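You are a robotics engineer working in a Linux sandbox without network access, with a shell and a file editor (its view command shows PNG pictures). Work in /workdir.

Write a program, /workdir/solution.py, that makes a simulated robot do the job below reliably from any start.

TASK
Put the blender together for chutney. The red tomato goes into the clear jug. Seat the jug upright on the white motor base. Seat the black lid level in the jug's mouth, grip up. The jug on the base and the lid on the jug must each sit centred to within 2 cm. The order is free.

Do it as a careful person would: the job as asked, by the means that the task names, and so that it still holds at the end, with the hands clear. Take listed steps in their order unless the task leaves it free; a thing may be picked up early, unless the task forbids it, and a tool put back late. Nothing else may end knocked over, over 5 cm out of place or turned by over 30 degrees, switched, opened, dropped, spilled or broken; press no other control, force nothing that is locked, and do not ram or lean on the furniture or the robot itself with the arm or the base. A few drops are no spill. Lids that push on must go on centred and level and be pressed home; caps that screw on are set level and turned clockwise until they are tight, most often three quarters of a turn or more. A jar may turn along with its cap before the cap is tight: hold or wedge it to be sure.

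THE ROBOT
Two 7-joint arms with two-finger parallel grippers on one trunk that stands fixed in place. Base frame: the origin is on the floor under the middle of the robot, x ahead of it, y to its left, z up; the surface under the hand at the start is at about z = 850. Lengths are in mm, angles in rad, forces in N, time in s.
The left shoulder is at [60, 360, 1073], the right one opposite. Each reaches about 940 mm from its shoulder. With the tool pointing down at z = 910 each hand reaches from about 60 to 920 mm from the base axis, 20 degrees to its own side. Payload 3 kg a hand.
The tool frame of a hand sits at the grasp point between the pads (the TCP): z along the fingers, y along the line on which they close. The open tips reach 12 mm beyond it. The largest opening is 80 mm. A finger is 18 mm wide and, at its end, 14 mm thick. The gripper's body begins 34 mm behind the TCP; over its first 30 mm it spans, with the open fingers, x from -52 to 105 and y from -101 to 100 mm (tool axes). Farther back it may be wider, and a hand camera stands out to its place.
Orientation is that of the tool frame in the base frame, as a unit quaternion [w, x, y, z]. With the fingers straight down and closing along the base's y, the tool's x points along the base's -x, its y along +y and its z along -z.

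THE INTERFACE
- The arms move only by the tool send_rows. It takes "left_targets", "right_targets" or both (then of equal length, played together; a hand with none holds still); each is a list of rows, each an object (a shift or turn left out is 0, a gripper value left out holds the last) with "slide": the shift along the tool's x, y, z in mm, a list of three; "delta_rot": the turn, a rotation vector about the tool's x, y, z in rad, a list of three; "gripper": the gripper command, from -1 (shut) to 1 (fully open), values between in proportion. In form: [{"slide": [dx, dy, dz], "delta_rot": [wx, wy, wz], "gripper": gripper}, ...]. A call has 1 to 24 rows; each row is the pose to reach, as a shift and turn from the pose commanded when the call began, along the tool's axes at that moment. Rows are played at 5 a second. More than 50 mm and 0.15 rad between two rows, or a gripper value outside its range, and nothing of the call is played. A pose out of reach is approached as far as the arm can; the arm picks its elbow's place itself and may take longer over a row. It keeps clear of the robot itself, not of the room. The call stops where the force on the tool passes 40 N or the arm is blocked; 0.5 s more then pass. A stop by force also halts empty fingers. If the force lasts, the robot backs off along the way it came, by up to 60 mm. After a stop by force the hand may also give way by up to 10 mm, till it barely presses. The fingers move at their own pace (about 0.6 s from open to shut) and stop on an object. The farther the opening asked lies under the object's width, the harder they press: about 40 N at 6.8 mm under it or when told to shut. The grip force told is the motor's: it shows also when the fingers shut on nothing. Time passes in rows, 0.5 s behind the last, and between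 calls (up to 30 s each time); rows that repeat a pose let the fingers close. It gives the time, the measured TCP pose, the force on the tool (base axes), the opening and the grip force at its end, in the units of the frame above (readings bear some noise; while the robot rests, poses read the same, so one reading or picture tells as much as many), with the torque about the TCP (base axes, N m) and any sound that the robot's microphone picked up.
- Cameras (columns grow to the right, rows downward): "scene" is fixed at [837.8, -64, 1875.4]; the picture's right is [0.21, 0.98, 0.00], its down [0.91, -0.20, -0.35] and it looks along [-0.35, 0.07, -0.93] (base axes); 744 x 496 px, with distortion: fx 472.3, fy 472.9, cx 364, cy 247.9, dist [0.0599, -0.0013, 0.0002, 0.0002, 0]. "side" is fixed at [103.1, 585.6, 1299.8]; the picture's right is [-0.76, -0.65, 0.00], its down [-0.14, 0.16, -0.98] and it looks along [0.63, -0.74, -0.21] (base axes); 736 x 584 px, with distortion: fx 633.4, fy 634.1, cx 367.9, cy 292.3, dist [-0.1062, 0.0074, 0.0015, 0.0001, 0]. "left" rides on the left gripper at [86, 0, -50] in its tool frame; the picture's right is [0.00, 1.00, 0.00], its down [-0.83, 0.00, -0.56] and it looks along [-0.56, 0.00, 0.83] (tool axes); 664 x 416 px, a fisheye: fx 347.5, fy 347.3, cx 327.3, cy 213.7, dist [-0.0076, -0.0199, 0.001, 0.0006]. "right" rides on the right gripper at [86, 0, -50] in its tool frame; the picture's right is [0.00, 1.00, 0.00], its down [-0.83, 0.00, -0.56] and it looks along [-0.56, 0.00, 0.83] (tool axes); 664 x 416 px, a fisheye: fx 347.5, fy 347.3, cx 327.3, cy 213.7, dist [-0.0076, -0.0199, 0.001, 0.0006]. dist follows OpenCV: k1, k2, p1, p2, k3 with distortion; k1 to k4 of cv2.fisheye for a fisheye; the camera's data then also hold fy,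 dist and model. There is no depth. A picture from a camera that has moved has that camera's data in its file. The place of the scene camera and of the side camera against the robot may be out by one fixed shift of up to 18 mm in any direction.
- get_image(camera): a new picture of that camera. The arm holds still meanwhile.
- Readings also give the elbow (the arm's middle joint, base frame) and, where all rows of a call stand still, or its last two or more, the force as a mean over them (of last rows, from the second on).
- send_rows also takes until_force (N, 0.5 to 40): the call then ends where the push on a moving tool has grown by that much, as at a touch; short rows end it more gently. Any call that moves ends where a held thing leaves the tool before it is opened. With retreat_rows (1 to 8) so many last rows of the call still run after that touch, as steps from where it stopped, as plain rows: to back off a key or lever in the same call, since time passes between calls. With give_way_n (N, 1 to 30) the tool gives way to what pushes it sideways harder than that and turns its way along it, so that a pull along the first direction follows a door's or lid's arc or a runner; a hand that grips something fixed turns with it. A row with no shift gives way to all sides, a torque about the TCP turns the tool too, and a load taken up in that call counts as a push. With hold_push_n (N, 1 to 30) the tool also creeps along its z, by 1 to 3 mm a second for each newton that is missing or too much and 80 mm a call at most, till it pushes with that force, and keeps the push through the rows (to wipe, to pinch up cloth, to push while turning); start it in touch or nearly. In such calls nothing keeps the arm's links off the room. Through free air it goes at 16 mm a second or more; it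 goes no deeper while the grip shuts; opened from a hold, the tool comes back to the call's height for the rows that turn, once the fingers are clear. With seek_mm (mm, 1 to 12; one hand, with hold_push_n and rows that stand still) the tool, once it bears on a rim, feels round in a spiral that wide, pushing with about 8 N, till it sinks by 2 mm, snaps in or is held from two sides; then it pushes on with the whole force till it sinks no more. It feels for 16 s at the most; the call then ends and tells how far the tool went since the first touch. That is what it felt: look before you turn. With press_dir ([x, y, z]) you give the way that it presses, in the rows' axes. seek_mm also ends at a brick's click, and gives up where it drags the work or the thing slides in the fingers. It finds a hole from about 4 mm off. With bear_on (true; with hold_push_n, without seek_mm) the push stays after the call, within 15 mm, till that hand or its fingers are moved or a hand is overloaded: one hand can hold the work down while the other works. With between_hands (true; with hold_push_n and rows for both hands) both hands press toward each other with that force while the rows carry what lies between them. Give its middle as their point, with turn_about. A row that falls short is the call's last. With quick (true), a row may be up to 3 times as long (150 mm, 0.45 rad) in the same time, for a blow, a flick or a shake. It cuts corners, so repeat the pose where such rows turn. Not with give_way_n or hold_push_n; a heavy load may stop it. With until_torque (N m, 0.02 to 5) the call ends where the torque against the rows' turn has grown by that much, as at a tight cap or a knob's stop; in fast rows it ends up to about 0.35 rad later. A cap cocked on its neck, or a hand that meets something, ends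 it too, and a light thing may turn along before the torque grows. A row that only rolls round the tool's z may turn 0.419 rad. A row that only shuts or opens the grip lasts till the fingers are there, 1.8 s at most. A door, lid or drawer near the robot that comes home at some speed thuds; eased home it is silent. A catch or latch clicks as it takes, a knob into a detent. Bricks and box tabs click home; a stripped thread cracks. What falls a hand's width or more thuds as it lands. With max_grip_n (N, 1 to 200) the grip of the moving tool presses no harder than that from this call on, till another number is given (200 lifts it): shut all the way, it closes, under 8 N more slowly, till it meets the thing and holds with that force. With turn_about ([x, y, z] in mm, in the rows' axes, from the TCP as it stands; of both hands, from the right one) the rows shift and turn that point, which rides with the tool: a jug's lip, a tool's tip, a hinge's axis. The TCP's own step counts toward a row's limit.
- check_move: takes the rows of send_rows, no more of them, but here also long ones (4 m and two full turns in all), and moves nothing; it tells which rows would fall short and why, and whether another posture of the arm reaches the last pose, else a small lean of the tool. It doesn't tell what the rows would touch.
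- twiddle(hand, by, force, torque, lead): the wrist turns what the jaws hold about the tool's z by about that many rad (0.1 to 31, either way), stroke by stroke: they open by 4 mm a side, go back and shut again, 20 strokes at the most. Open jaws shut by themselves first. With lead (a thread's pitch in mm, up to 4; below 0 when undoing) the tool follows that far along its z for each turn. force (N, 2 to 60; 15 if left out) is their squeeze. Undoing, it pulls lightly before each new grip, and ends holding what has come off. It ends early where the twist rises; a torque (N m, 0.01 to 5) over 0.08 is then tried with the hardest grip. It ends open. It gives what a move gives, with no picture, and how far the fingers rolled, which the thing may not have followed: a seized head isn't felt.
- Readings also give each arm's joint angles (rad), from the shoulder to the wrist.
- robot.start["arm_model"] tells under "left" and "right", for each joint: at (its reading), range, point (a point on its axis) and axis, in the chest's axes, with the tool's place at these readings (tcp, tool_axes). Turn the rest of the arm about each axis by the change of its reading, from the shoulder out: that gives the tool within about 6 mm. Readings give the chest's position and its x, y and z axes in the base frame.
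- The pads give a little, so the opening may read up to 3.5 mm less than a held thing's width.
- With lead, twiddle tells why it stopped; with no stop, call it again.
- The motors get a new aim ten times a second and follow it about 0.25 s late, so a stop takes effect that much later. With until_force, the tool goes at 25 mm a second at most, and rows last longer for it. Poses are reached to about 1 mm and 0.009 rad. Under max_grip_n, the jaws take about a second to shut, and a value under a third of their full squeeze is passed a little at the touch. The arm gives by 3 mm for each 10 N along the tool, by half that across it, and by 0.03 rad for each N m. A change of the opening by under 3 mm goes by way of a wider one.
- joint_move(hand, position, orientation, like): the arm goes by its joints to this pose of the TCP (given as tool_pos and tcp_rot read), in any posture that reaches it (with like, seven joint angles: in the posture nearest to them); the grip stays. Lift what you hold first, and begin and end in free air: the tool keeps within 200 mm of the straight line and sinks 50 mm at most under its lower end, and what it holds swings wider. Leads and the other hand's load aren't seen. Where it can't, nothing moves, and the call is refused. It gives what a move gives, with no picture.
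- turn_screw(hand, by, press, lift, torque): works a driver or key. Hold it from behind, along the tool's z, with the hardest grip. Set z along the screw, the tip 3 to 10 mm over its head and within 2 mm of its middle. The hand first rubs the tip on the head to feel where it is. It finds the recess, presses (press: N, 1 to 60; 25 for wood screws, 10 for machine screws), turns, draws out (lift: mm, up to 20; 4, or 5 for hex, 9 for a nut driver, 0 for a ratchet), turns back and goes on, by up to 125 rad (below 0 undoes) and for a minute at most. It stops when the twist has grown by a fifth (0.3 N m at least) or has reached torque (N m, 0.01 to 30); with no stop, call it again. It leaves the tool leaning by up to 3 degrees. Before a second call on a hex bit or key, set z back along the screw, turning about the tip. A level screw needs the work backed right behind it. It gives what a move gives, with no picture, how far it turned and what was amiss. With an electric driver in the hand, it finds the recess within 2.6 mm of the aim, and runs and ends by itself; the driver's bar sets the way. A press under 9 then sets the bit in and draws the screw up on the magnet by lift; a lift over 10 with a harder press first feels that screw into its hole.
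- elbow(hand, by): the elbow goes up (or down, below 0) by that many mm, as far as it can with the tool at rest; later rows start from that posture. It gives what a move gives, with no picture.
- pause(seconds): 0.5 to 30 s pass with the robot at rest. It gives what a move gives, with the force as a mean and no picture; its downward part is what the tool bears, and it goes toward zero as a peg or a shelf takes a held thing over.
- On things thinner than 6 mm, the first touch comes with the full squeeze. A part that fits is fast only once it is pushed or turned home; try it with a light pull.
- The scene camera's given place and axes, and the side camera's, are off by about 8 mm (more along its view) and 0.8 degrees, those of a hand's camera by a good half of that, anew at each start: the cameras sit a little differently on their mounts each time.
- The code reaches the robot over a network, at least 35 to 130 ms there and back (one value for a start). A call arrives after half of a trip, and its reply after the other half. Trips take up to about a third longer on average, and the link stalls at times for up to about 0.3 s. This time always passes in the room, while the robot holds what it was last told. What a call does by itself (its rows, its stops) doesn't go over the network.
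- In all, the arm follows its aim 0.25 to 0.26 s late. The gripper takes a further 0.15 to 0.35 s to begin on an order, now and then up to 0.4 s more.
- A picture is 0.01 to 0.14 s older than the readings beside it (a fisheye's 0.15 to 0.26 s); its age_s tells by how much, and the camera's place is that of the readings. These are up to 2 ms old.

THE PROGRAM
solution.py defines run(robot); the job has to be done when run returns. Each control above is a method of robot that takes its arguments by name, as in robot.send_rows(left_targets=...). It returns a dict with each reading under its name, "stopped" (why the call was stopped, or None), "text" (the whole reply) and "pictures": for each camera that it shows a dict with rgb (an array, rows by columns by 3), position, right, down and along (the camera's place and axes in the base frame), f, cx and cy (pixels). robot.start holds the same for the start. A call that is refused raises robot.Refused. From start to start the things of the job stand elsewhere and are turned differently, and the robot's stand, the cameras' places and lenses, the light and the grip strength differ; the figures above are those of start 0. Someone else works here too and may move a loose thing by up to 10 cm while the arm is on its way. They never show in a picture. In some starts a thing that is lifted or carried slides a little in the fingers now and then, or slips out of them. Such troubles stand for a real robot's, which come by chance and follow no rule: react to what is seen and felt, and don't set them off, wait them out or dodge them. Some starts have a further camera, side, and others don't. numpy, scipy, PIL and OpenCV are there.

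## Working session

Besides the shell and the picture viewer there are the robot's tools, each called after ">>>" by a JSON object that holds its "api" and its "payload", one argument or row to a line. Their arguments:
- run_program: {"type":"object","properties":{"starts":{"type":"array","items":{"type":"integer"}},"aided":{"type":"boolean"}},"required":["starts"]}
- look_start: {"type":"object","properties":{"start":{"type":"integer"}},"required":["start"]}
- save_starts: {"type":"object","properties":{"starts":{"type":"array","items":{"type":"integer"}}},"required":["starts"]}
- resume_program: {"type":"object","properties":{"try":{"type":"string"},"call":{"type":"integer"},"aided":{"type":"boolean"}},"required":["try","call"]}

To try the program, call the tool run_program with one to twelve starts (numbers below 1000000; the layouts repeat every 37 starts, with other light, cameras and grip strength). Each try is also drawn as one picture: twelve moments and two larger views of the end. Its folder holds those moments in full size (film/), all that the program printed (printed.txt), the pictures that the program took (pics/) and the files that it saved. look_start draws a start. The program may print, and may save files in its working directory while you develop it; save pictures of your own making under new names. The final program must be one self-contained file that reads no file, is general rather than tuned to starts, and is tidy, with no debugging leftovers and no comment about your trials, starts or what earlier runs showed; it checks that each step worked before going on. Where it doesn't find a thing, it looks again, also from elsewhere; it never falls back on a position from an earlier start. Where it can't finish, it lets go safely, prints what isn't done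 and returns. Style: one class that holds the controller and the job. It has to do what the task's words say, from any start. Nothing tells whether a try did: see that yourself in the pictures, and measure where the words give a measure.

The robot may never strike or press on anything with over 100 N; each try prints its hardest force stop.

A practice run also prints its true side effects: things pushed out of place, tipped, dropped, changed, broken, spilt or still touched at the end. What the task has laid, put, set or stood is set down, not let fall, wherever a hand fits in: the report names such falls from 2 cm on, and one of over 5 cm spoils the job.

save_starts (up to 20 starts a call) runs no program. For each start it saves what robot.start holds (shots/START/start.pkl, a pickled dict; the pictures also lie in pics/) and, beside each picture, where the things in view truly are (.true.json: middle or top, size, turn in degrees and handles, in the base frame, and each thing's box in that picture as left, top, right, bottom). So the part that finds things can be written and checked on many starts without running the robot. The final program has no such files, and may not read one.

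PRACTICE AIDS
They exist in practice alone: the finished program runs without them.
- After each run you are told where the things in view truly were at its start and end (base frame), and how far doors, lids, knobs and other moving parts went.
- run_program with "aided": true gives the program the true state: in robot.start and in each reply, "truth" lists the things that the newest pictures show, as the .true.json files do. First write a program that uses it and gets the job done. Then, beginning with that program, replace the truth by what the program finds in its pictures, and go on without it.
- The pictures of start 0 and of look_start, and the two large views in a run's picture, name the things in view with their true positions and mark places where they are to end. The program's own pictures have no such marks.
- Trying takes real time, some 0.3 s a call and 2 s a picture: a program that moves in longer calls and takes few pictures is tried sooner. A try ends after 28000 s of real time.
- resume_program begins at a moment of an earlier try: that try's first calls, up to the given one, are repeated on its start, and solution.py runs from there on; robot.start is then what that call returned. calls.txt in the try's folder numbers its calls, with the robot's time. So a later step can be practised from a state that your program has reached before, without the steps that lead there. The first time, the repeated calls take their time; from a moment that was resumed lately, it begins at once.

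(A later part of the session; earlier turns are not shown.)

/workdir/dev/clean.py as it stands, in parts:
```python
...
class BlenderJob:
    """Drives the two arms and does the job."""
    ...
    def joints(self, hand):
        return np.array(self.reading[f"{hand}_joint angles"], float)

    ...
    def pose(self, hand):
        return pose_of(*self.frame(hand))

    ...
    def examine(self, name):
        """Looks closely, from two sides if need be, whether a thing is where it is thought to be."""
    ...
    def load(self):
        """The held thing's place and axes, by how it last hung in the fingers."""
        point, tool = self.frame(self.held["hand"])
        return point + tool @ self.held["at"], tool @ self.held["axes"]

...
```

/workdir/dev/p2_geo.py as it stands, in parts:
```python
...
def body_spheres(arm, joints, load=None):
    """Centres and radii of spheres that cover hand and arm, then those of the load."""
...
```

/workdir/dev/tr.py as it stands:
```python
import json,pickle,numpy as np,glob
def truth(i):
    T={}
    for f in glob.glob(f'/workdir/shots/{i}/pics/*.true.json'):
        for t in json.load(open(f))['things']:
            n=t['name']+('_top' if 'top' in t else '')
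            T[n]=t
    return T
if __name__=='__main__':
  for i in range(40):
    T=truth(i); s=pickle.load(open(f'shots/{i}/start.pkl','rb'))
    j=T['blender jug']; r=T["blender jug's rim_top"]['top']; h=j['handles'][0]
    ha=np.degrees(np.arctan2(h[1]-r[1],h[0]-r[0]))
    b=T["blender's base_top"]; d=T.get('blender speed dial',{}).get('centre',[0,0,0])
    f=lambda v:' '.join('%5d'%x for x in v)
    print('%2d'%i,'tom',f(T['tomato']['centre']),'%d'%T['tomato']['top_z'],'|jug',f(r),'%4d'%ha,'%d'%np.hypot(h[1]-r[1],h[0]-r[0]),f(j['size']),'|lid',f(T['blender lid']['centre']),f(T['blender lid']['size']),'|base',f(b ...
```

```bash
cd /workdir; cat dev/p3_vis.py
```

```text
# ---------------------------------------------------------------- pictures

def project(view, points):
    """Pixel columns and rows of points in the base frame."""
    x, y, z = np.moveaxis((points - view["eye"]).astype(np.float32) @ view["axes"].astype(np.float32), -1, 0)
    k = view["dist"]
    if view["fisheye"]:
        radius = np.hypot(x, y) + 1e-6
        angle = np.minimum(np.arctan2(radius, z), 1.5)
        s = angle * angle
        gain = angle * (1 + s * (k[0] + s * (k[1] + s * (k[2] + s * k[3])))) / radius
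        u, v = x * gain, y * gain
    else:
        depth = np.maximum(z, 0.6 * np.hypot(x, y) + 1e-3)
        x, y = x / depth, y / depth
        s = x * x + y * y
        gain = 1 + s * (k[0] + s * (k[1] + s * k[4]))
        u = x * gain + 2 * k[2] * x * y + k[3] * (s + 2 * x * x)
        v = y * gain + 2 * k[3] * x * y + k[2] * (s + 2 * y * y)
    return view["cx"] + view["f"] * u, view["cy"] + view["fy"] * v


def make_view(camera, picture, spheres):
    """A picture as layers of darkness, redness and tint, blank where the spheres hide the room."""
    axes = np.stack([picture["right"], picture["down"], picture["along"]], 1)
    view = {key: float(picture[key]) for key in ("f", "fy", "cx", "cy")}
    view.update(camera=camera, dist=[float(k) for k in picture["dist"]], fisheye=picture["model"] == "fisheye",
                eye=np.array(picture["position"], float), axes=Rotation.from_matrix(axes).as_matrix())
    view["given"] = view["eye"], view["axes"]
    red, green, blue = cv2.split(cv2.GaussianBlur(picture["rgb"].astype(np.float32) + 8, (0, 0), 0.7))
    hidden = np.zeros(red.shape, np.uint8)
    if view["fisheye"]:
        rows, columns = np.indices(red.shape)
        hidden[np.hypot(columns - view["cx"], rows - view["cy"]) > view["f"]] = 1
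    for centre, radius in zip(spheres[:, :3], spheres[:, 3]):
        sight = centre - view["eye"]
        if sight @ axes[:, 2] > radius:
            across = np.linalg.svd(sight[None])[2][1:]
            rim = np.stack(project(view, centre + radius * COMPASS @ across), 1)
            cv2.fillConvexPoly(hidden, np.round(rim).astype(np.int32), 1)
    other = np.maximum(green, blue)
    layers = dict(dark=-np.log(np.maximum(red, other)), red=1 - other / red,
                  tint=cv2.GaussianBlur(np.log((green + blue) / (2 * red)), (0, 0), 1.2))
    view["layers"] = {name: np.where(hidden, np.float32("nan"), layer) for name, layer in layers.items()}
    return view


def sample(view, layer, points):
    """A layer's values at points (n, m, 3); not a number where they are out of sight."""
    u, v = project(view, points)
    return cv2.remap(view["layers"][layer], u, v, cv2.INTER_LINEAR, borderValue=float("nan"))


def outline(kind, shape, eye, count):
    """Points of a part's outline as seen from eye, with the ways across and along it there.

    The part is the outside or the inside of a round body with a profile of (radius, height), or
    a tube along a path of (radius, height, half width). All is in the thing's own frame.
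    """
    shape = np.array(shape, float)
    if kind == "tube":
        leg, share = np.divmod((np.arange(count) // 2 + 0.5) * (len(shape) - 1) / (count // 2), 1)
        start, step = shape[leg.astype(int)], np.diff(shape, axis=0)[leg.astype(int)]
        middles, tangents = (start + share[:, None] * step)[:, :2] @ [X, Z], step[:, :2] @ [X, Z]
        ways = unit(np.cross(tangents, middles - eye[..., None, :])) * np.resize([1, -1], count)[:, None]
        return middles + (start + share[:, None] * step)[:, 2:] * ways, ways, tangents
    side = 1 if kind == "outside" else -1
    ways = heading((np.arange(count) + 0.5) * 2 * np.pi / count)
    radius, height = shape.T
    reach = (radius - (eye @ ways.T)[..., None]) / np.maximum(eye[..., 2, None, None] - height, 1)
    pick = np.argmax(side * reach, -1)
    return radius[pick][..., None] * ways + height[pick][..., None] * Z, side * ways, np.cross(Z, ways)


def likeness(view, parts, feet, axes, gap, count=24):
    """How well the parts' outlines show (-1 to 1) for each of these places and turns of a thing."""
    eyes, to_base = ((view["eye"] - feet)[:, None] @ axes)[:, 0], np.swapaxes(axes, -1, -2)
    drops = []
    for layer, contrast, kind, shape in parts:
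        points, ways, _ = outline(kind, shape, eyes, count)
        points, step = feet[:, None] + points @ to_base, gap * ways @ to_base
        drops.append((sample(view, layer, points - step) - sample(view, layer, points + step)) / contrast)
    drops = np.clip(np.concatenate(drops, 1), -1, 1)
    return np.nansum(drops, 1) / np.maximum(np.isfinite(drops).sum(1), 0.6 * drops.shape[1])


def hunt(view, parts, foot, axes, pivot, spread):
    """Tries shifts, and turns about the pivot, of about this spread; gives the pose that shows best."""
    random = np.random.default_rng(0)
    size = 150 * int(np.sum(np.array(spread) > [4, 4, 4, 0.01, 0.01, 0.01]) + 1)
    moves = random.normal(size=(4 * size, 6))
    moves[0] = 0
    for scatter, gap in zip(np.geomspace(0.5, 0.04, 12), np.geomspace(5, 1.5, 12)):
        turns = Rotation.from_rotvec((moves * spread)[:, 3:]).as_matrix()
        feet = pivot + turns @ (foot - pivot) + (moves * spread)[:, :3]
        order = np.argsort(0.004 * np.square(moves).sum(1) - likeness(view, parts, feet, turns @ axes, gap))
        best = moves[order[:size // 20]]
        moves = np.vstack([best, np.repeat(best, 19, 0) + scatter * random.normal(size=(19 * len(best), 6))])
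    return feet[order[0]], turns[order[0]] @ axes


def edges(view, parts, foot, axes, pixels, count=64):
    """Finds the edges within some pixels of a thing's outlines.

    Gives the outline points, the normals of the planes of sight through their edges, the edges'
    strengths (not a number where out of sight) and the pixels that a mm makes at each.
    """
    found, rows = [], np.arange(count)
    steps = np.arange(-pixels - 2, pixels + 2.1, 0.5)
    for layer, contrast, kind, shape in parts:
        points, ways, tangents = (v @ axes.T for v in outline(kind, shape, (view["eye"] - foot) @ axes, count))
        sight = points + foot - view["eye"]
        across = unit(np.cross(tangents, sight))
        across *= np.sign(np.sum(across * ways, 1))[:, None]
        scale = view["f"] / np.linalg.norm(sight, axis=1)
        step = across / scale[:, None]
        values = sample(view, layer, (points + foot)[:, None] + steps[:, None] * step[:, None])
        hidden = np.isnan(values).any(1)
        values = np.nan_to_num(values)
        levels = -np.exp(-values) if layer == "dark" else values
        slope = np.roll(levels, 1, 1) - np.roll(levels, -1, 1)
        peak = np.argmax((slope * np.exp(-0.5 * (steps / pixels) ** 2))[:, 4:-4], 1) + 4
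        before, at, after = (slope[rows, peak + k] for k in (-1, 0, 1))
        offset = steps[peak] + np.clip((after - before) / np.maximum(8 * at - 4 * (before + after), 1e-6), -0.5, 0.5)
        strength = np.clip((values[rows, peak - 4] - values[rows, peak + 4]) / contrast, 0, 1)
        normals = unit(np.cross(tangents, sight + offset[:, None] * step))
        found.append((points + foot, normals, np.where(hidden, np.nan, strength), scale))
    return [np.concatenate(column) for column in zip(*found)]


def fit(view, parts, foot, axes, slack):
    """Fits a thing's pose to the edges near its outlines; slack is how far the pose may be out."""
    prior, moved = np.diag(1 / np.square(slack)), np.zeros(6)
    for pixels in (6, 4, 3, 2.5):
        points, normals, strength, scale = edges(view, parts, foot, axes, pixels)
        miss = np.sum(normals * (view["eye"] - points), 1) * scale
        jacobian = np.concatenate([normals, np.cross(points - foot, normals)], 1) * scale[:, None]
        step = np.zeros(6)
        for width in np.geomspace(pixels, 1, 6):
            weight = 0.2 * np.nan_to_num(strength) / (1 + ((miss - jacobian @ step) / width) ** 2) ** 2
            certainty = jacobian.T * weight @ jacobian + prior
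            step = np.linalg.solve(certainty, jacobian.T @ (weight * miss) - prior @ moved)
        moved += step
        foot, axes = foot + step[:3], Rotation.from_rotvec(step[3:]).as_matrix() @ axes
    share = np.isfinite(strength).mean()
    close = np.abs(miss - jacobian @ step) < 1 + 0.6 * scale
    return dict(at=foot, axes=axes, doubt=np.linalg.inv(certainty)[:3, :3],
                match=np.mean(np.nan_to_num(strength) * close) / max(share, 0.5))


def raised(foot):
    """Whether a thing at this place stands on something other than the counter."""
    return foot[2] > COUNTER + 10


def body_parts(name, foot):
    return [FOOT_IN_COLLAR, GLASS] if name == "jug" and raised(foot) else OUTLINES[name]


# ---------------------------------------------------------------- the belief
# A belief is a Kalman filter's state and covariance: each camera's error of mounting (a shift and
# a turn in its own axes), then each thing's place.

SLOTS = {name: slice(6 * k, 6 * k + 6) for k, name in enumerate(CAMERAS)}
SLOTS.update({name: slice(6 * len(CAMERAS) + 3 * k, 6 * len(CAMERAS) + 3 * k + 3) for k, name in enumerate(THINGS)})


def first_belief():
    on_hand, fixed = [4, 4, 4] + [0.35 * DEG] * 3, [10, 10, 14] + [0.6 * DEG] * 3
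    spread = np.concatenate([on_hand if camera in HANDS else fixed for camera in CAMERAS] + [np.ones(3 * len(THINGS))])
    return np.zeros(len(spread)), np.diag(spread ** 2)


def renewed(belief, name, foot):
    """The belief with a thing put about here; on the counter its height is known well."""
    (state, doubt), slot = (part.copy() for part in belief), SLOTS[name]
    state[slot] = [*foot[:2], foot[2] if raised(foot) else COUNTER]
    doubt[slot, :] = doubt[:, slot] = 0
    doubt[slot, slot] = np.diag(np.square([60, 60, 8 if raised(foot) else 0.4]))
    return state, doubt


def mount_effect(view, point):
    """How a point seems to shift with each error of the camera's mount."""
    return np.hstack([view["axes"], np.cross(view["axes"].T, point - view["eye"]).T])


def fused(belief, name, view, found):
    """The belief bettered by a fit, or None if the two don't agree."""
    (state, doubt), mount, place = belief, SLOTS[view["camera"]], SLOTS[name]
    effect = np.zeros((3, len(state)))
    effect[:, place], effect[:, mount] = np.eye(3), mount_effect(view, found["at"])
    miss = found["at"] - state[place] - effect[:, mount] @ (state[mount] - view["mount"])
    sight = found["at"] - view["eye"]
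    rough = max(ROUGHNESS[name], 0.015 * raised(state[place]))
    noise = found["doubt"] + rough ** 2 * (np.outer(sight, sight) + 130 ** 2 * np.eye(3))
    trust = np.linalg.inv(effect @ doubt @ effect.T + noise)
    if miss @ trust @ miss > 18:
        return None
    gain = doubt @ effect.T @ trust
    return state + gain @ miss, doubt - gain @ effect @ doubt
```

```bash
cd /workdir; ls runs | tail -15; ls runs/019_start32; cat runs/019_start32/log.txt | tail -50; tail -30 runs/019_start32/calls.txt; cat dev/sm.py
```

```text
018_start20
018_start21
018_start27
019_start22
019_start23
019_start24
019_start25
019_start26
019_start28
019_start29
019_start30
019_start31
019_start32
019_start33
019_start36
calls.txt
film.png
log.txt
pics.pkl
printed.txt
solution.py
    #36 pic 9 right
  track base right False m0.00 
  track lid right True m0.82 [ 596.8 -124.3  850.1] tilt[0. 0.] ERR [0.8 0.7 0.1] truetilt 0
  track jug right True m0.84 [602.1  50.8 850. ] tilt[-0.  0.] ERR [ 1.1 -0.2  0. ] [-0.  0.]
    #37 send_ r t82 [ 619.3  116.3 1079.1] [-14.9  25.   -2.6] F[0.9, 0.7, 0.1] op43.8  
    #38 send_F r t86 [ 618.6  117.8 1037.2] [-15.3  24.8  -2.3] F[-0.1, -0.3, -0.5] op43.8  
    #39 pic 10 right
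  track base right False m0.00 
  track lid right True m0.73 [ 596.9 -124.4  850.1] tilt[-0. -0.] ERR [0.9 0.6 0.1] truetilt 0
  track jug right True m0.83 [602.1  50.8 850. ] tilt[-0. -0.] ERR [ 1.1 -0.2  0. ] [-0. -0.]
    #40 send_ r t88 [ 618.4  118.1 1037.1] [-15.2  24.9  -2.4] F[0.0, 1.1, 0.1] op5.1  
    #41 send_ r t90 [ 619.3  116.9 1065.5] [-15.2  24.6  -2. ] F[0.5, 0.6, -8.6] op5.0  
    #42 pic 11 right
  watch m0.87 (stay 0.20) [605.1  60.9 876.6] tilt[-0.1 -2.5] ERR [ 0.9 -0.   0.6] [ 0.2 -0. ]
    #43 send_ r t92 [ 617.   116.6 1066.8] [-15.3  25.2  -4.4] F[-1.1, 0.5, -8.3] op5.0  
    #44 pic 12 right
  watch m0.85 (stay 0.85) [602.3  53.3 879.8] tilt[-0.  -0.3] ERR [0.2 0.2 0.8] [0.3 0. ]
    #45 send_ r t94 [ 616.5  114.8 1067.7] [-15.5  25.4  -4.9] F[0.4, 0.2, -8.6] op5.0  
    #46 pic 13 right
  watch m0.84 (stay 0.84) [602.1  50.4 880.9] tilt[-0.1  0. ] ERR [1.  0.4 0.9] [0.2 0. ]
    #47 send_ r t97 [ 616.8  112.1 1199.6] [-15.3  25.5  -4.7] F[0.4, -0.7, 0.5] op0.2 stopped in row 9 (right hand): the held thing left the tool; the commanded pose is now the 
SETBACK the jug slipped out of the fingers
    #48 send_ r t98 [ 617.   112.6 1199.6] [-15.3  25.5  -4.6] F[-0.1, 0.6, 0.0] op36.1  
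    #49 send_ r t100 [ 617.   112.6 1199.6] [-15.3  25.3  -4.6] F[0.5, -0.1, 0.2] op79.7  
    #50 joint r t102 [ 561.    74.5 1224. ] [-30.   35.    0.1] F[-0.1, 0.6, -0.2] op79.7  
    #51 pic 14 right
  track jug right False m0.24 
    #52 joint r t107 [ 626.1    9.6 1224. ] [120.1  34.9   0.3] F[-0.1, 1.2, 1.0] op79.7  
    #53 pic 15 right
  track jug right False m0.19 
  find jug 2 views (array([610.,  98., 850.]), True) 2.9s [611.7  99.3 850. ] tilt[-0.  0.] ERR [-0.3  0.3  0. ] [-0.  0.]
    #54 joint r t110 [ 626.     8.2 1215.3] [120.1  35.    0.1] F[0.1, -0.3, 0.0] op79.7  
    #55 pic 16 right
  track tomato right False m0.15 
    #56 joint r t116 [ 559.6   75.5 1215.2] [-30.1  35.    0. ] F[0.9, 0.0, 0.5] op79.7  
    #57 pic 17 right
  track tomato right False m0.01 
  find tomato 4 views (array([610., 122., 872.]), True) 2.1s [606.6 117.4 879.7] tilt[ 0. -0.] ERR [-2.4 -1.6  1.7] [ 0. -0.]
SETBACK the robot refused: it found no way there; nothing moved
SETBACK the robot refused: it found no way there; nothing moved
SETBACK the robot refused: it found no way there; nothing moved
SETBACK the robot refused: it found no way there; nothing moved
SETBACK the robot refused: it found no way there; nothing moved
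SETBACK the robot refused: it found no way there; nothing moved
SETBACK the robot refused: it found no way there; nothing moved
SETBACK the robot refused: it found no way there; nothing moved
SETBACK the robot refused: it found no way there; nothing moved
SETBACK the robot refused: it found no way there; nothing moved
    #68 joint r t122 [ 400.3 -324.2 1319.7] [179.9  -0.2   0.1] F[-0.8, 0.4, 0.3] op79.7  
END t 122.4 ['tomato', 'jug', 'lid']
29 66.7 s get_image
30 71.2 s joint_move
31 74.2 s joint_move
32 76.0 s send_rows
33 76.0 s get_image
34 78.1 s send_rows
35 80.5 s send_rows
36 80.5 s get_image
37 82.4 s send_rows
38 86.4 s send_rows
39 86.4 s get_image
40 88.1 s send_rows
41 90.5 s send_rows
42 90.5 s get_image
43 92.5 s send_rows
44 92.6 s get_image
45 94.4 s send_rows
46 94.5 s get_image
47 96.8 s send_rows
48 98.4 s send_rows
49 100.2 s send_rows
50 101.6 s joint_move
51 101.6 s get_image
52 106.7 s joint_move
53 106.7 s get_image
54 110.5 s joint_move
55 110.6 s get_image
56 115.6 s joint_move
57 115.6 s get_image
58 122.4 s joint_move
"""sm.py run-prefix: short summary of logs"""
import sys,glob,re,numpy as np
for d in sorted(sum([glob.glob(f'/workdir/runs/{a}*') for a in sys.argv[1:]],[])):
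    L=open(d+'/log.txt').read().split('\n'); out=[]; ms={}; er={}
    cur=''
    for l in L:
        if l.startswith('PLAN'): cur=l.split()[1]; out.append(re.sub(r'\s+',' ',l[5:]).replace(' cost','').replace('right','R').replace('left','L').rsplit(' ',1)[0])
        elif l.startswith('SETBACK') or l.startswith('END'): out.append(l)
        elif 'find' in l and 'False' in l: out.append('nofind:'+l.split()[1])
        elif l.startswith('  watch'):
            ms.setdefault(cur,[]).append(float(l.split()[1][1:]))
            m=re.search(r'ERR \[(.*?)\]',l)
            if m: er.setdefault(cur,[]).append(np.linalg.norm([float(v) for v in m.group(1).split()]))
        elif 'stopped' in l and 'send_F' not in l: out.append('STOP'+l[3:8]+l[l.index('stopped')+7:][:70])
    n=sum('send_F' in l and 'stopped' in l for l in L)
    print(d.split('/')[-1],'side' if 'side' in L[0] else 'noside','touches',n,{k:(min(v),round(max(er.get(k,[0])),1)) for k,v in ms.items()}); print('    ',' | '.join(out))
```

```bash
cd /workdir; export OMP_NUM_THREADS=1; cat dev/t20.py; cat > dev/t22.py <<'E'
import pickle,sys,numpy as np
sys.path.insert(0,'/workdir/dev')
from clean import *
np.set_printoptions(suppress=True,precision=2,linewidth=200)
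S=pickle.load(open('/workdir/shots/32/start.pkl','rb'))
P=pickle.load(open('/workdir/runs/019_start32/pics.pkl','rb'))[-1]
class R:
    start=S
    class Refused(Exception): pass
    def joint_move(s,**a): print('JM',a); raise s.Refused('x')
j=BlenderJob(R()); j.reading=P['read']; j.things=P['things']; j.belief=P['belief']
print({k:v['at'] for k,v in j.things.items()})
print(j.joints('right'),j.joints('left'),j.pose('left'))
j.things['tomato']['at']=np.array([606.6,117.4,879.7])
for n in ('tomato','base'):
  try: j.examine(n)
  except RuntimeError as e: print(n,e)
print(j.arms['right']['low'],j.arms['right']['high'])
E
python dev/t22.py
```

```text
import sys,pickle,time,multiprocessing as mp
from clean import *
from tr import truth
np.set_printoptions(suppress=True,linewidth=200,precision=1)
class R: pass
def work(i):
    r=R(); r.start=pickle.load(open(f'/workdir/shots/{i}/start.pkl','rb'))
    if 'noside' in sys.argv: r.start['pictures'].pop('side',None)
    j=BlenderJob(r); s=f'{i}: '
    for n in THINGS:
        if not j.find(n,j.views)[1]: s+=f'MISS {n} '
    if not all(n in j.things for n in THINGS[:4]): return s
    if 'noplan' in sys.argv: return s
    for n in STEPS:
        t=time.time()
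        try: p=j.choose(n)
        except RuntimeError: s+=f'| {n} NONE '; continue
        ro=p['route']; s+=f"| {n} {p['hand'][0]} c{p['cost']:.1f} {ro[2,3:5]/DEG} {ro[-1,3:5]/DEG} up{ro[4,2]-ro[5,2]:.0f} {time.time()-t:.1f}s "
        if n=='jug': j.expect('jug',j.seat('jug'),turn(Z,ro[-1,3]-ro[2,3])@j.things['jug']['axes'])
    return s
if __name__=='__main__':
    cv2.setNumThreads(1)
    with mp.Pool(2) as p:
        for s in p.imap(work,[int(a) for a in sys.argv[1:] if a.isdigit()]): print(s,flush=True)
{'base': array([ 864.58, -240.3 ,  849.85]), 'jug': array([611.72,  99.25, 850.04]), 'lid': array([ 596.79, -124.33,  850.08]), 'tomato': array([601.69,  50.34, 873.49]), 'kettle': array([900.39, 137.36, 850.01]), 'timer': array([871.27, 380.19, 850.09])}
[ 0.86  0.24  0.02  1.49 -0.62  1.35 -1.61] [-0.85 -0.78  0.53  1.98  0.38  1.84 -0.35] [ 400.2   323.9  1319.8    -3.14   -0.     -0.  ]
JM {'hand': 'right', 'position': [564.486990751066, 141.71395722625732, 1221.300270587326], 'orientation': [np.float64(0.07782838788448611), np.float64(0.9212198336973717), np.float64(-0.24684011049074414), np.float64(0.2904594978560799)], 'like': [0.9878414748347274, 0.4666255558975432, -0.06539584093652649, 1.1401333870359647, -0.5798025816553896, 1.4739232746042328, -1.6482513286968885]}
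tomato the robot refused: x
JM {'hand': 'right', 'position': [822.4670045730081, -215.98589343110476, 1226.4550956353805], 'orientation': [np.float64(0.07782838788448611), np.float64(0.9212198336973717), np.float64(-0.24684011049074414), np.float64(0.2904594978560799)], 'like': [0.3218169573660979, 0.48507415898091805, -0.0722359656015403, 1.1672278847899171, -0.441075381495836, 1.0784000373598035, -2.223462258341563]}
base the robot refused: x
[-2.86 -1.73 -2.86  0.1  -2.86 -0.58 -3.65] [2.86 1.73 2.86 3.04 2.86 3.12 2.08]
```

```bash
cd /workdir; export OMP_NUM_THREADS=1; cat >> dev/t22.py <<'E'
cl,rl=body_spheres(j.arms['left'],j.joints('left')[None])
for q in (j.joints('right'),np.array([0.9878414748347274, 0.4666255558975432, -0.06539584093652649, 1.1401333870359647, -0.5798025816553896, 1.4739232746042328, -1.6482513286968885])):
    c,r=body_spheres(j.arms['right'],q[None])
    g=np.linalg.norm(c[0][:,None]-cl[0],axis=-1)-r[:,None]-rl
    print(g.min(),np.unravel_index(g.argmin(),g.shape), g[:,:22].min())
E
python dev/t22.py | tail -2; ls shots/34 shots/34/pics
```

```text
28.921668391049536 (np.int64(19), np.int64(5)) 28.921668391049536
-19.437949768918074 (np.int64(19), np.int64(5)) -19.437949768918074
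shots/34:
pics
start.pkl

shots/34/pics:
000_left.json
000_left.png
000_left.true.json
000_right.json
000_right.png
000_right.true.json
000_scene.json
000_scene.png
000_scene.true.json
000_side.json
000_side.png
000_side.true.json
```

>>> {"api": "look_start", "payload": {
  "start": 34
}}

```text
clock: 0.0
left_tool_pos: [524.3, 201.0, 1365.6]
left_tcp_rot: [0.0, 0.0, 1.0, 0.0]
left_contact_force: [0.6, 0.5, 0.1]
left_ft_torque: [0.0, 0.0, -0.01]
left_opening: 79.9
left_grip_force: 0.0
left_joint angles: [0.241, -0.094, 0.08, 1.408, 0.009, 1.827, 0.323]
left_elbow: [108.5, 341.3, 1394.6]
right_tool_pos: [460.8, -266.1, 1283.0]
right_tcp_rot: [0.0, 0.0, 1.0, 0.0]
right_contact_force: [-0.8, -0.4, 0.4]
right_ft_torque: [0.03, 0.0, 0.02]
right_opening: 80.1
right_grip_force: 0.0
right_joint angles: [0.105, -0.435, 0.094, 1.969, 0.04, 1.606, 0.192]
right_elbow: [2.0, -359.9, 1394.0]
chest position: [0.0, -0.1, 1072.9]
chest axes: [[1.0, 0.0, 0.0], [0.0, 1.0, 0.0], [0.0, 0.0, 1.0]]
pictures: runs/020_start34/pics/000_scene.png, runs/020_start34/pics/000_right.png, runs/020_start34/pics/000_left.png, runs/020_start34/pics/000_side.png
```

View /workdir/runs/020_start34/pics/000_scene.png

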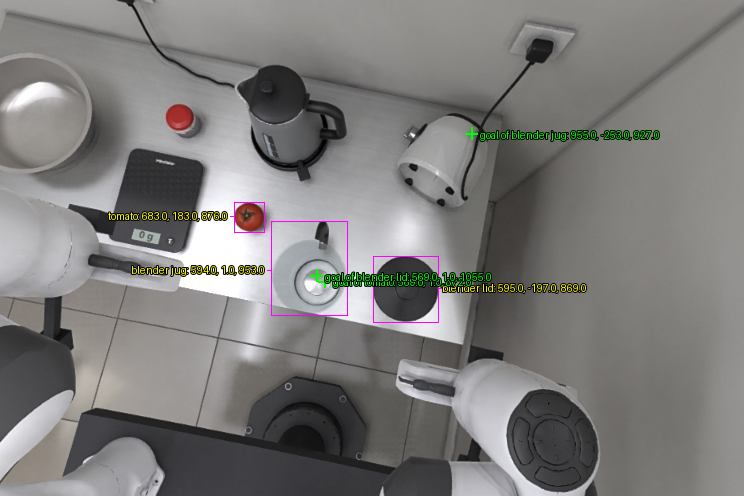

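View /workdir/runs/020_start34/pics/000_side.png

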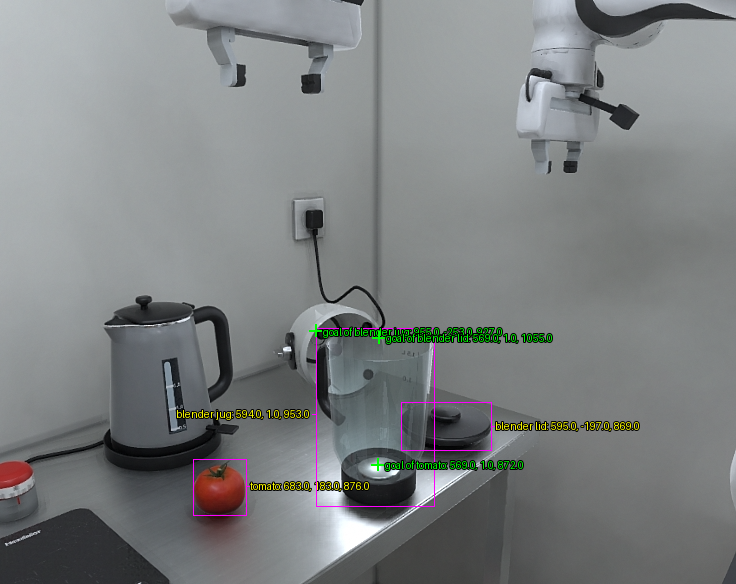

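```bash
cd /workdir; for i in 34 71 108 145; do python - <<E
import json
d=json.load(open('shots/$i/pics/000_scene.true.json'))
d=d if isinstance(d,list) else d.get('things',d)
for t in d: print($i,{k:v for k,v in t.items() if k!='box'})
E
done | cut -c1-220 | head -30
```

```text
34 {'name': 'tomato', 'centre': [683.0, 183.0, 876.0], 'corners': [[662.0, 208.0, 880.0], [659.0, 162.0, 876.0], [706.0, 159.0, 877.0], [706.0, 206.0, 874.0]], 'top_z': 902.0}
34 {'name': 'blender jug', 'top': [569.0, 1.0, 872.0], 'size': [70.0, 70.0], 'yaw': 0.0}
34 {'name': 'blender jug', 'centre': [594.0, 1.0, 953.0], 'size': [190.0, 136.0, 205.0], 'yaw': 0.0, 'tilt': 0, 'foot_top_z': [850.0, 1055.0], 'handles': [[677.0, 1.0, 977.0]]}
34 {'name': "blender's base", 'top': [955.0, -253.0, 927.0], 'size': [24.0, 24.0], 'yaw': -113.0}
34 {'name': 'blender lid', 'centre': [595.0, -197.0, 869.0], 'size': [148.0, 144.0, 39.0], 'yaw': 36.0, 'tilt': 0, 'foot_top_z': [850.0, 889.0], 'handles': [[595.0, -197.0, 883.0]]}
34 {'name': "blender jug's rim", 'top': [569.0, 1.0, 1055.0], 'size': [24.0, 24.0], 'yaw': 90.0}
71 {'name': 'tomato', 'centre': [683.0, 183.0, 876.0], 'corners': [[662.0, 208.0, 880.0], [659.0, 162.0, 876.0], [706.0, 159.0, 877.0], [706.0, 206.0, 874.0]], 'top_z': 902.0}
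71 {'name': 'blender jug', 'top': [569.0, 1.0, 872.0], 'size': [70.0, 70.0], 'yaw': 0.0}
71 {'name': 'blender jug', 'centre': [594.0, 1.0, 953.0], 'size': [190.0, 136.0, 205.0], 'yaw': 0.0, 'tilt': 0, 'foot_top_z': [850.0, 1055.0], 'handles': [[677.0, 1.0, 977.0]]}
71 {'name': 'blender lid', 'centre': [595.0, -197.0, 869.0], 'size': [148.0, 144.0, 39.0], 'yaw': 36.0, 'tilt': 0, 'foot_top_z': [850.0, 889.0], 'handles': [[595.0, -197.0, 883.0]]}
71 {'name': "blender jug's rim", 'top': [569.0, 1.0, 1055.0], 'size': [24.0, 24.0], 'yaw': 90.0}
108 {'name': 'tomato', 'centre': [683.0, 183.0, 876.0], 'corners': [[662.0, 208.0, 880.0], [659.0, 162.0, 876.0], [706.0, 159.0, 877.0], [706.0, 206.0, 874.0]], 'top_z': 902.0}
108 {'name': 'blender jug', 'top': [569.0, 1.0, 872.0], 'size': [70.0, 70.0], 'yaw': 0.0}
108 {'name': 'blender jug', 'centre': [594.0, 1.0, 953.0], 'size': [190.0, 136.0, 205.0], 'yaw': 0.0, 'tilt': 0, 'foot_top_z': [850.0, 1055.0], 'handles': [[677.0, 1.0, 977.0]]}
108 {'name': 'blender lid', 'centre': [595.0, -197.0, 869.0], 'size': [148.0, 144.0, 39.0], 'yaw': 36.0, 'tilt': 0, 'foot_top_z': [850.0, 889.0], 'handles': [[595.0, -197.0, 883.0]]}
108 {'name': "blender jug's rim", 'top': [569.0, 1.0, 1055.0], 'size': [24.0, 24.0], 'yaw': 90.0}
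145 {'name': 'tomato', 'centre': [683.0, 183.0, 876.0], 'corners': [[662.0, 208.0, 880.0], [659.0, 162.0, 876.0], [706.0, 159.0, 877.0], [706.0, 206.0, 874.0]], 'top_z': 902.0}
145 {'name': 'blender jug', 'top': [569.0, 1.0, 872.0], 'size': [70.0, 70.0], 'yaw': 0.0}
145 {'name': 'blender jug', 'centre': [594.0, 1.0, 953.0], 'size': [190.0, 136.0, 205.0], 'yaw': 0.0, 'tilt': 0, 'foot_top_z': [850.0, 1055.0], 'handles': [[677.0, 1.0, 977.0]]}
145 {'name': 'blender lid', 'centre': [595.0, -197.0, 869.0], 'size': [148.0, 144.0, 39.0], 'yaw': 36.0, 'tilt': 0, 'foot_top_z': [850.0, 889.0], 'handles': [[595.0, -197.0, 883.0]]}
145 {'name': "blender jug's rim", 'top': [569.0, 1.0, 1055.0], 'size': [24.0, 24.0], 'yaw': 90.0}
145 {'name': 'blender cord', 'centre': [920.0, -300.0, 1037.0], 'corners': [[1027.0, -319.0, 1123.0], [818.0, -303.0, 1030.0], [813.0, -321.0, 993.0], [1027.0, -320.0, 1130.0]], 'top_z': 1130.0}
145 {'name': 'blender plug', 'centre': [1038.0, -320.0, 1160.0], 'size': [36.0, 40.0, 43.0], 'yaw': -90.0, 'tilt': 90, 'foot_top_z': [1140.0, 1180.0]}
145 {'name': 'blender', 'centre': [893.0, -248.0, 931.0], 'size': [170.0, 170.0, 150.0], 'yaw': -15.0, 'tilt': 93, 'foot_top_z': [841.0, 1021.0]}
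```

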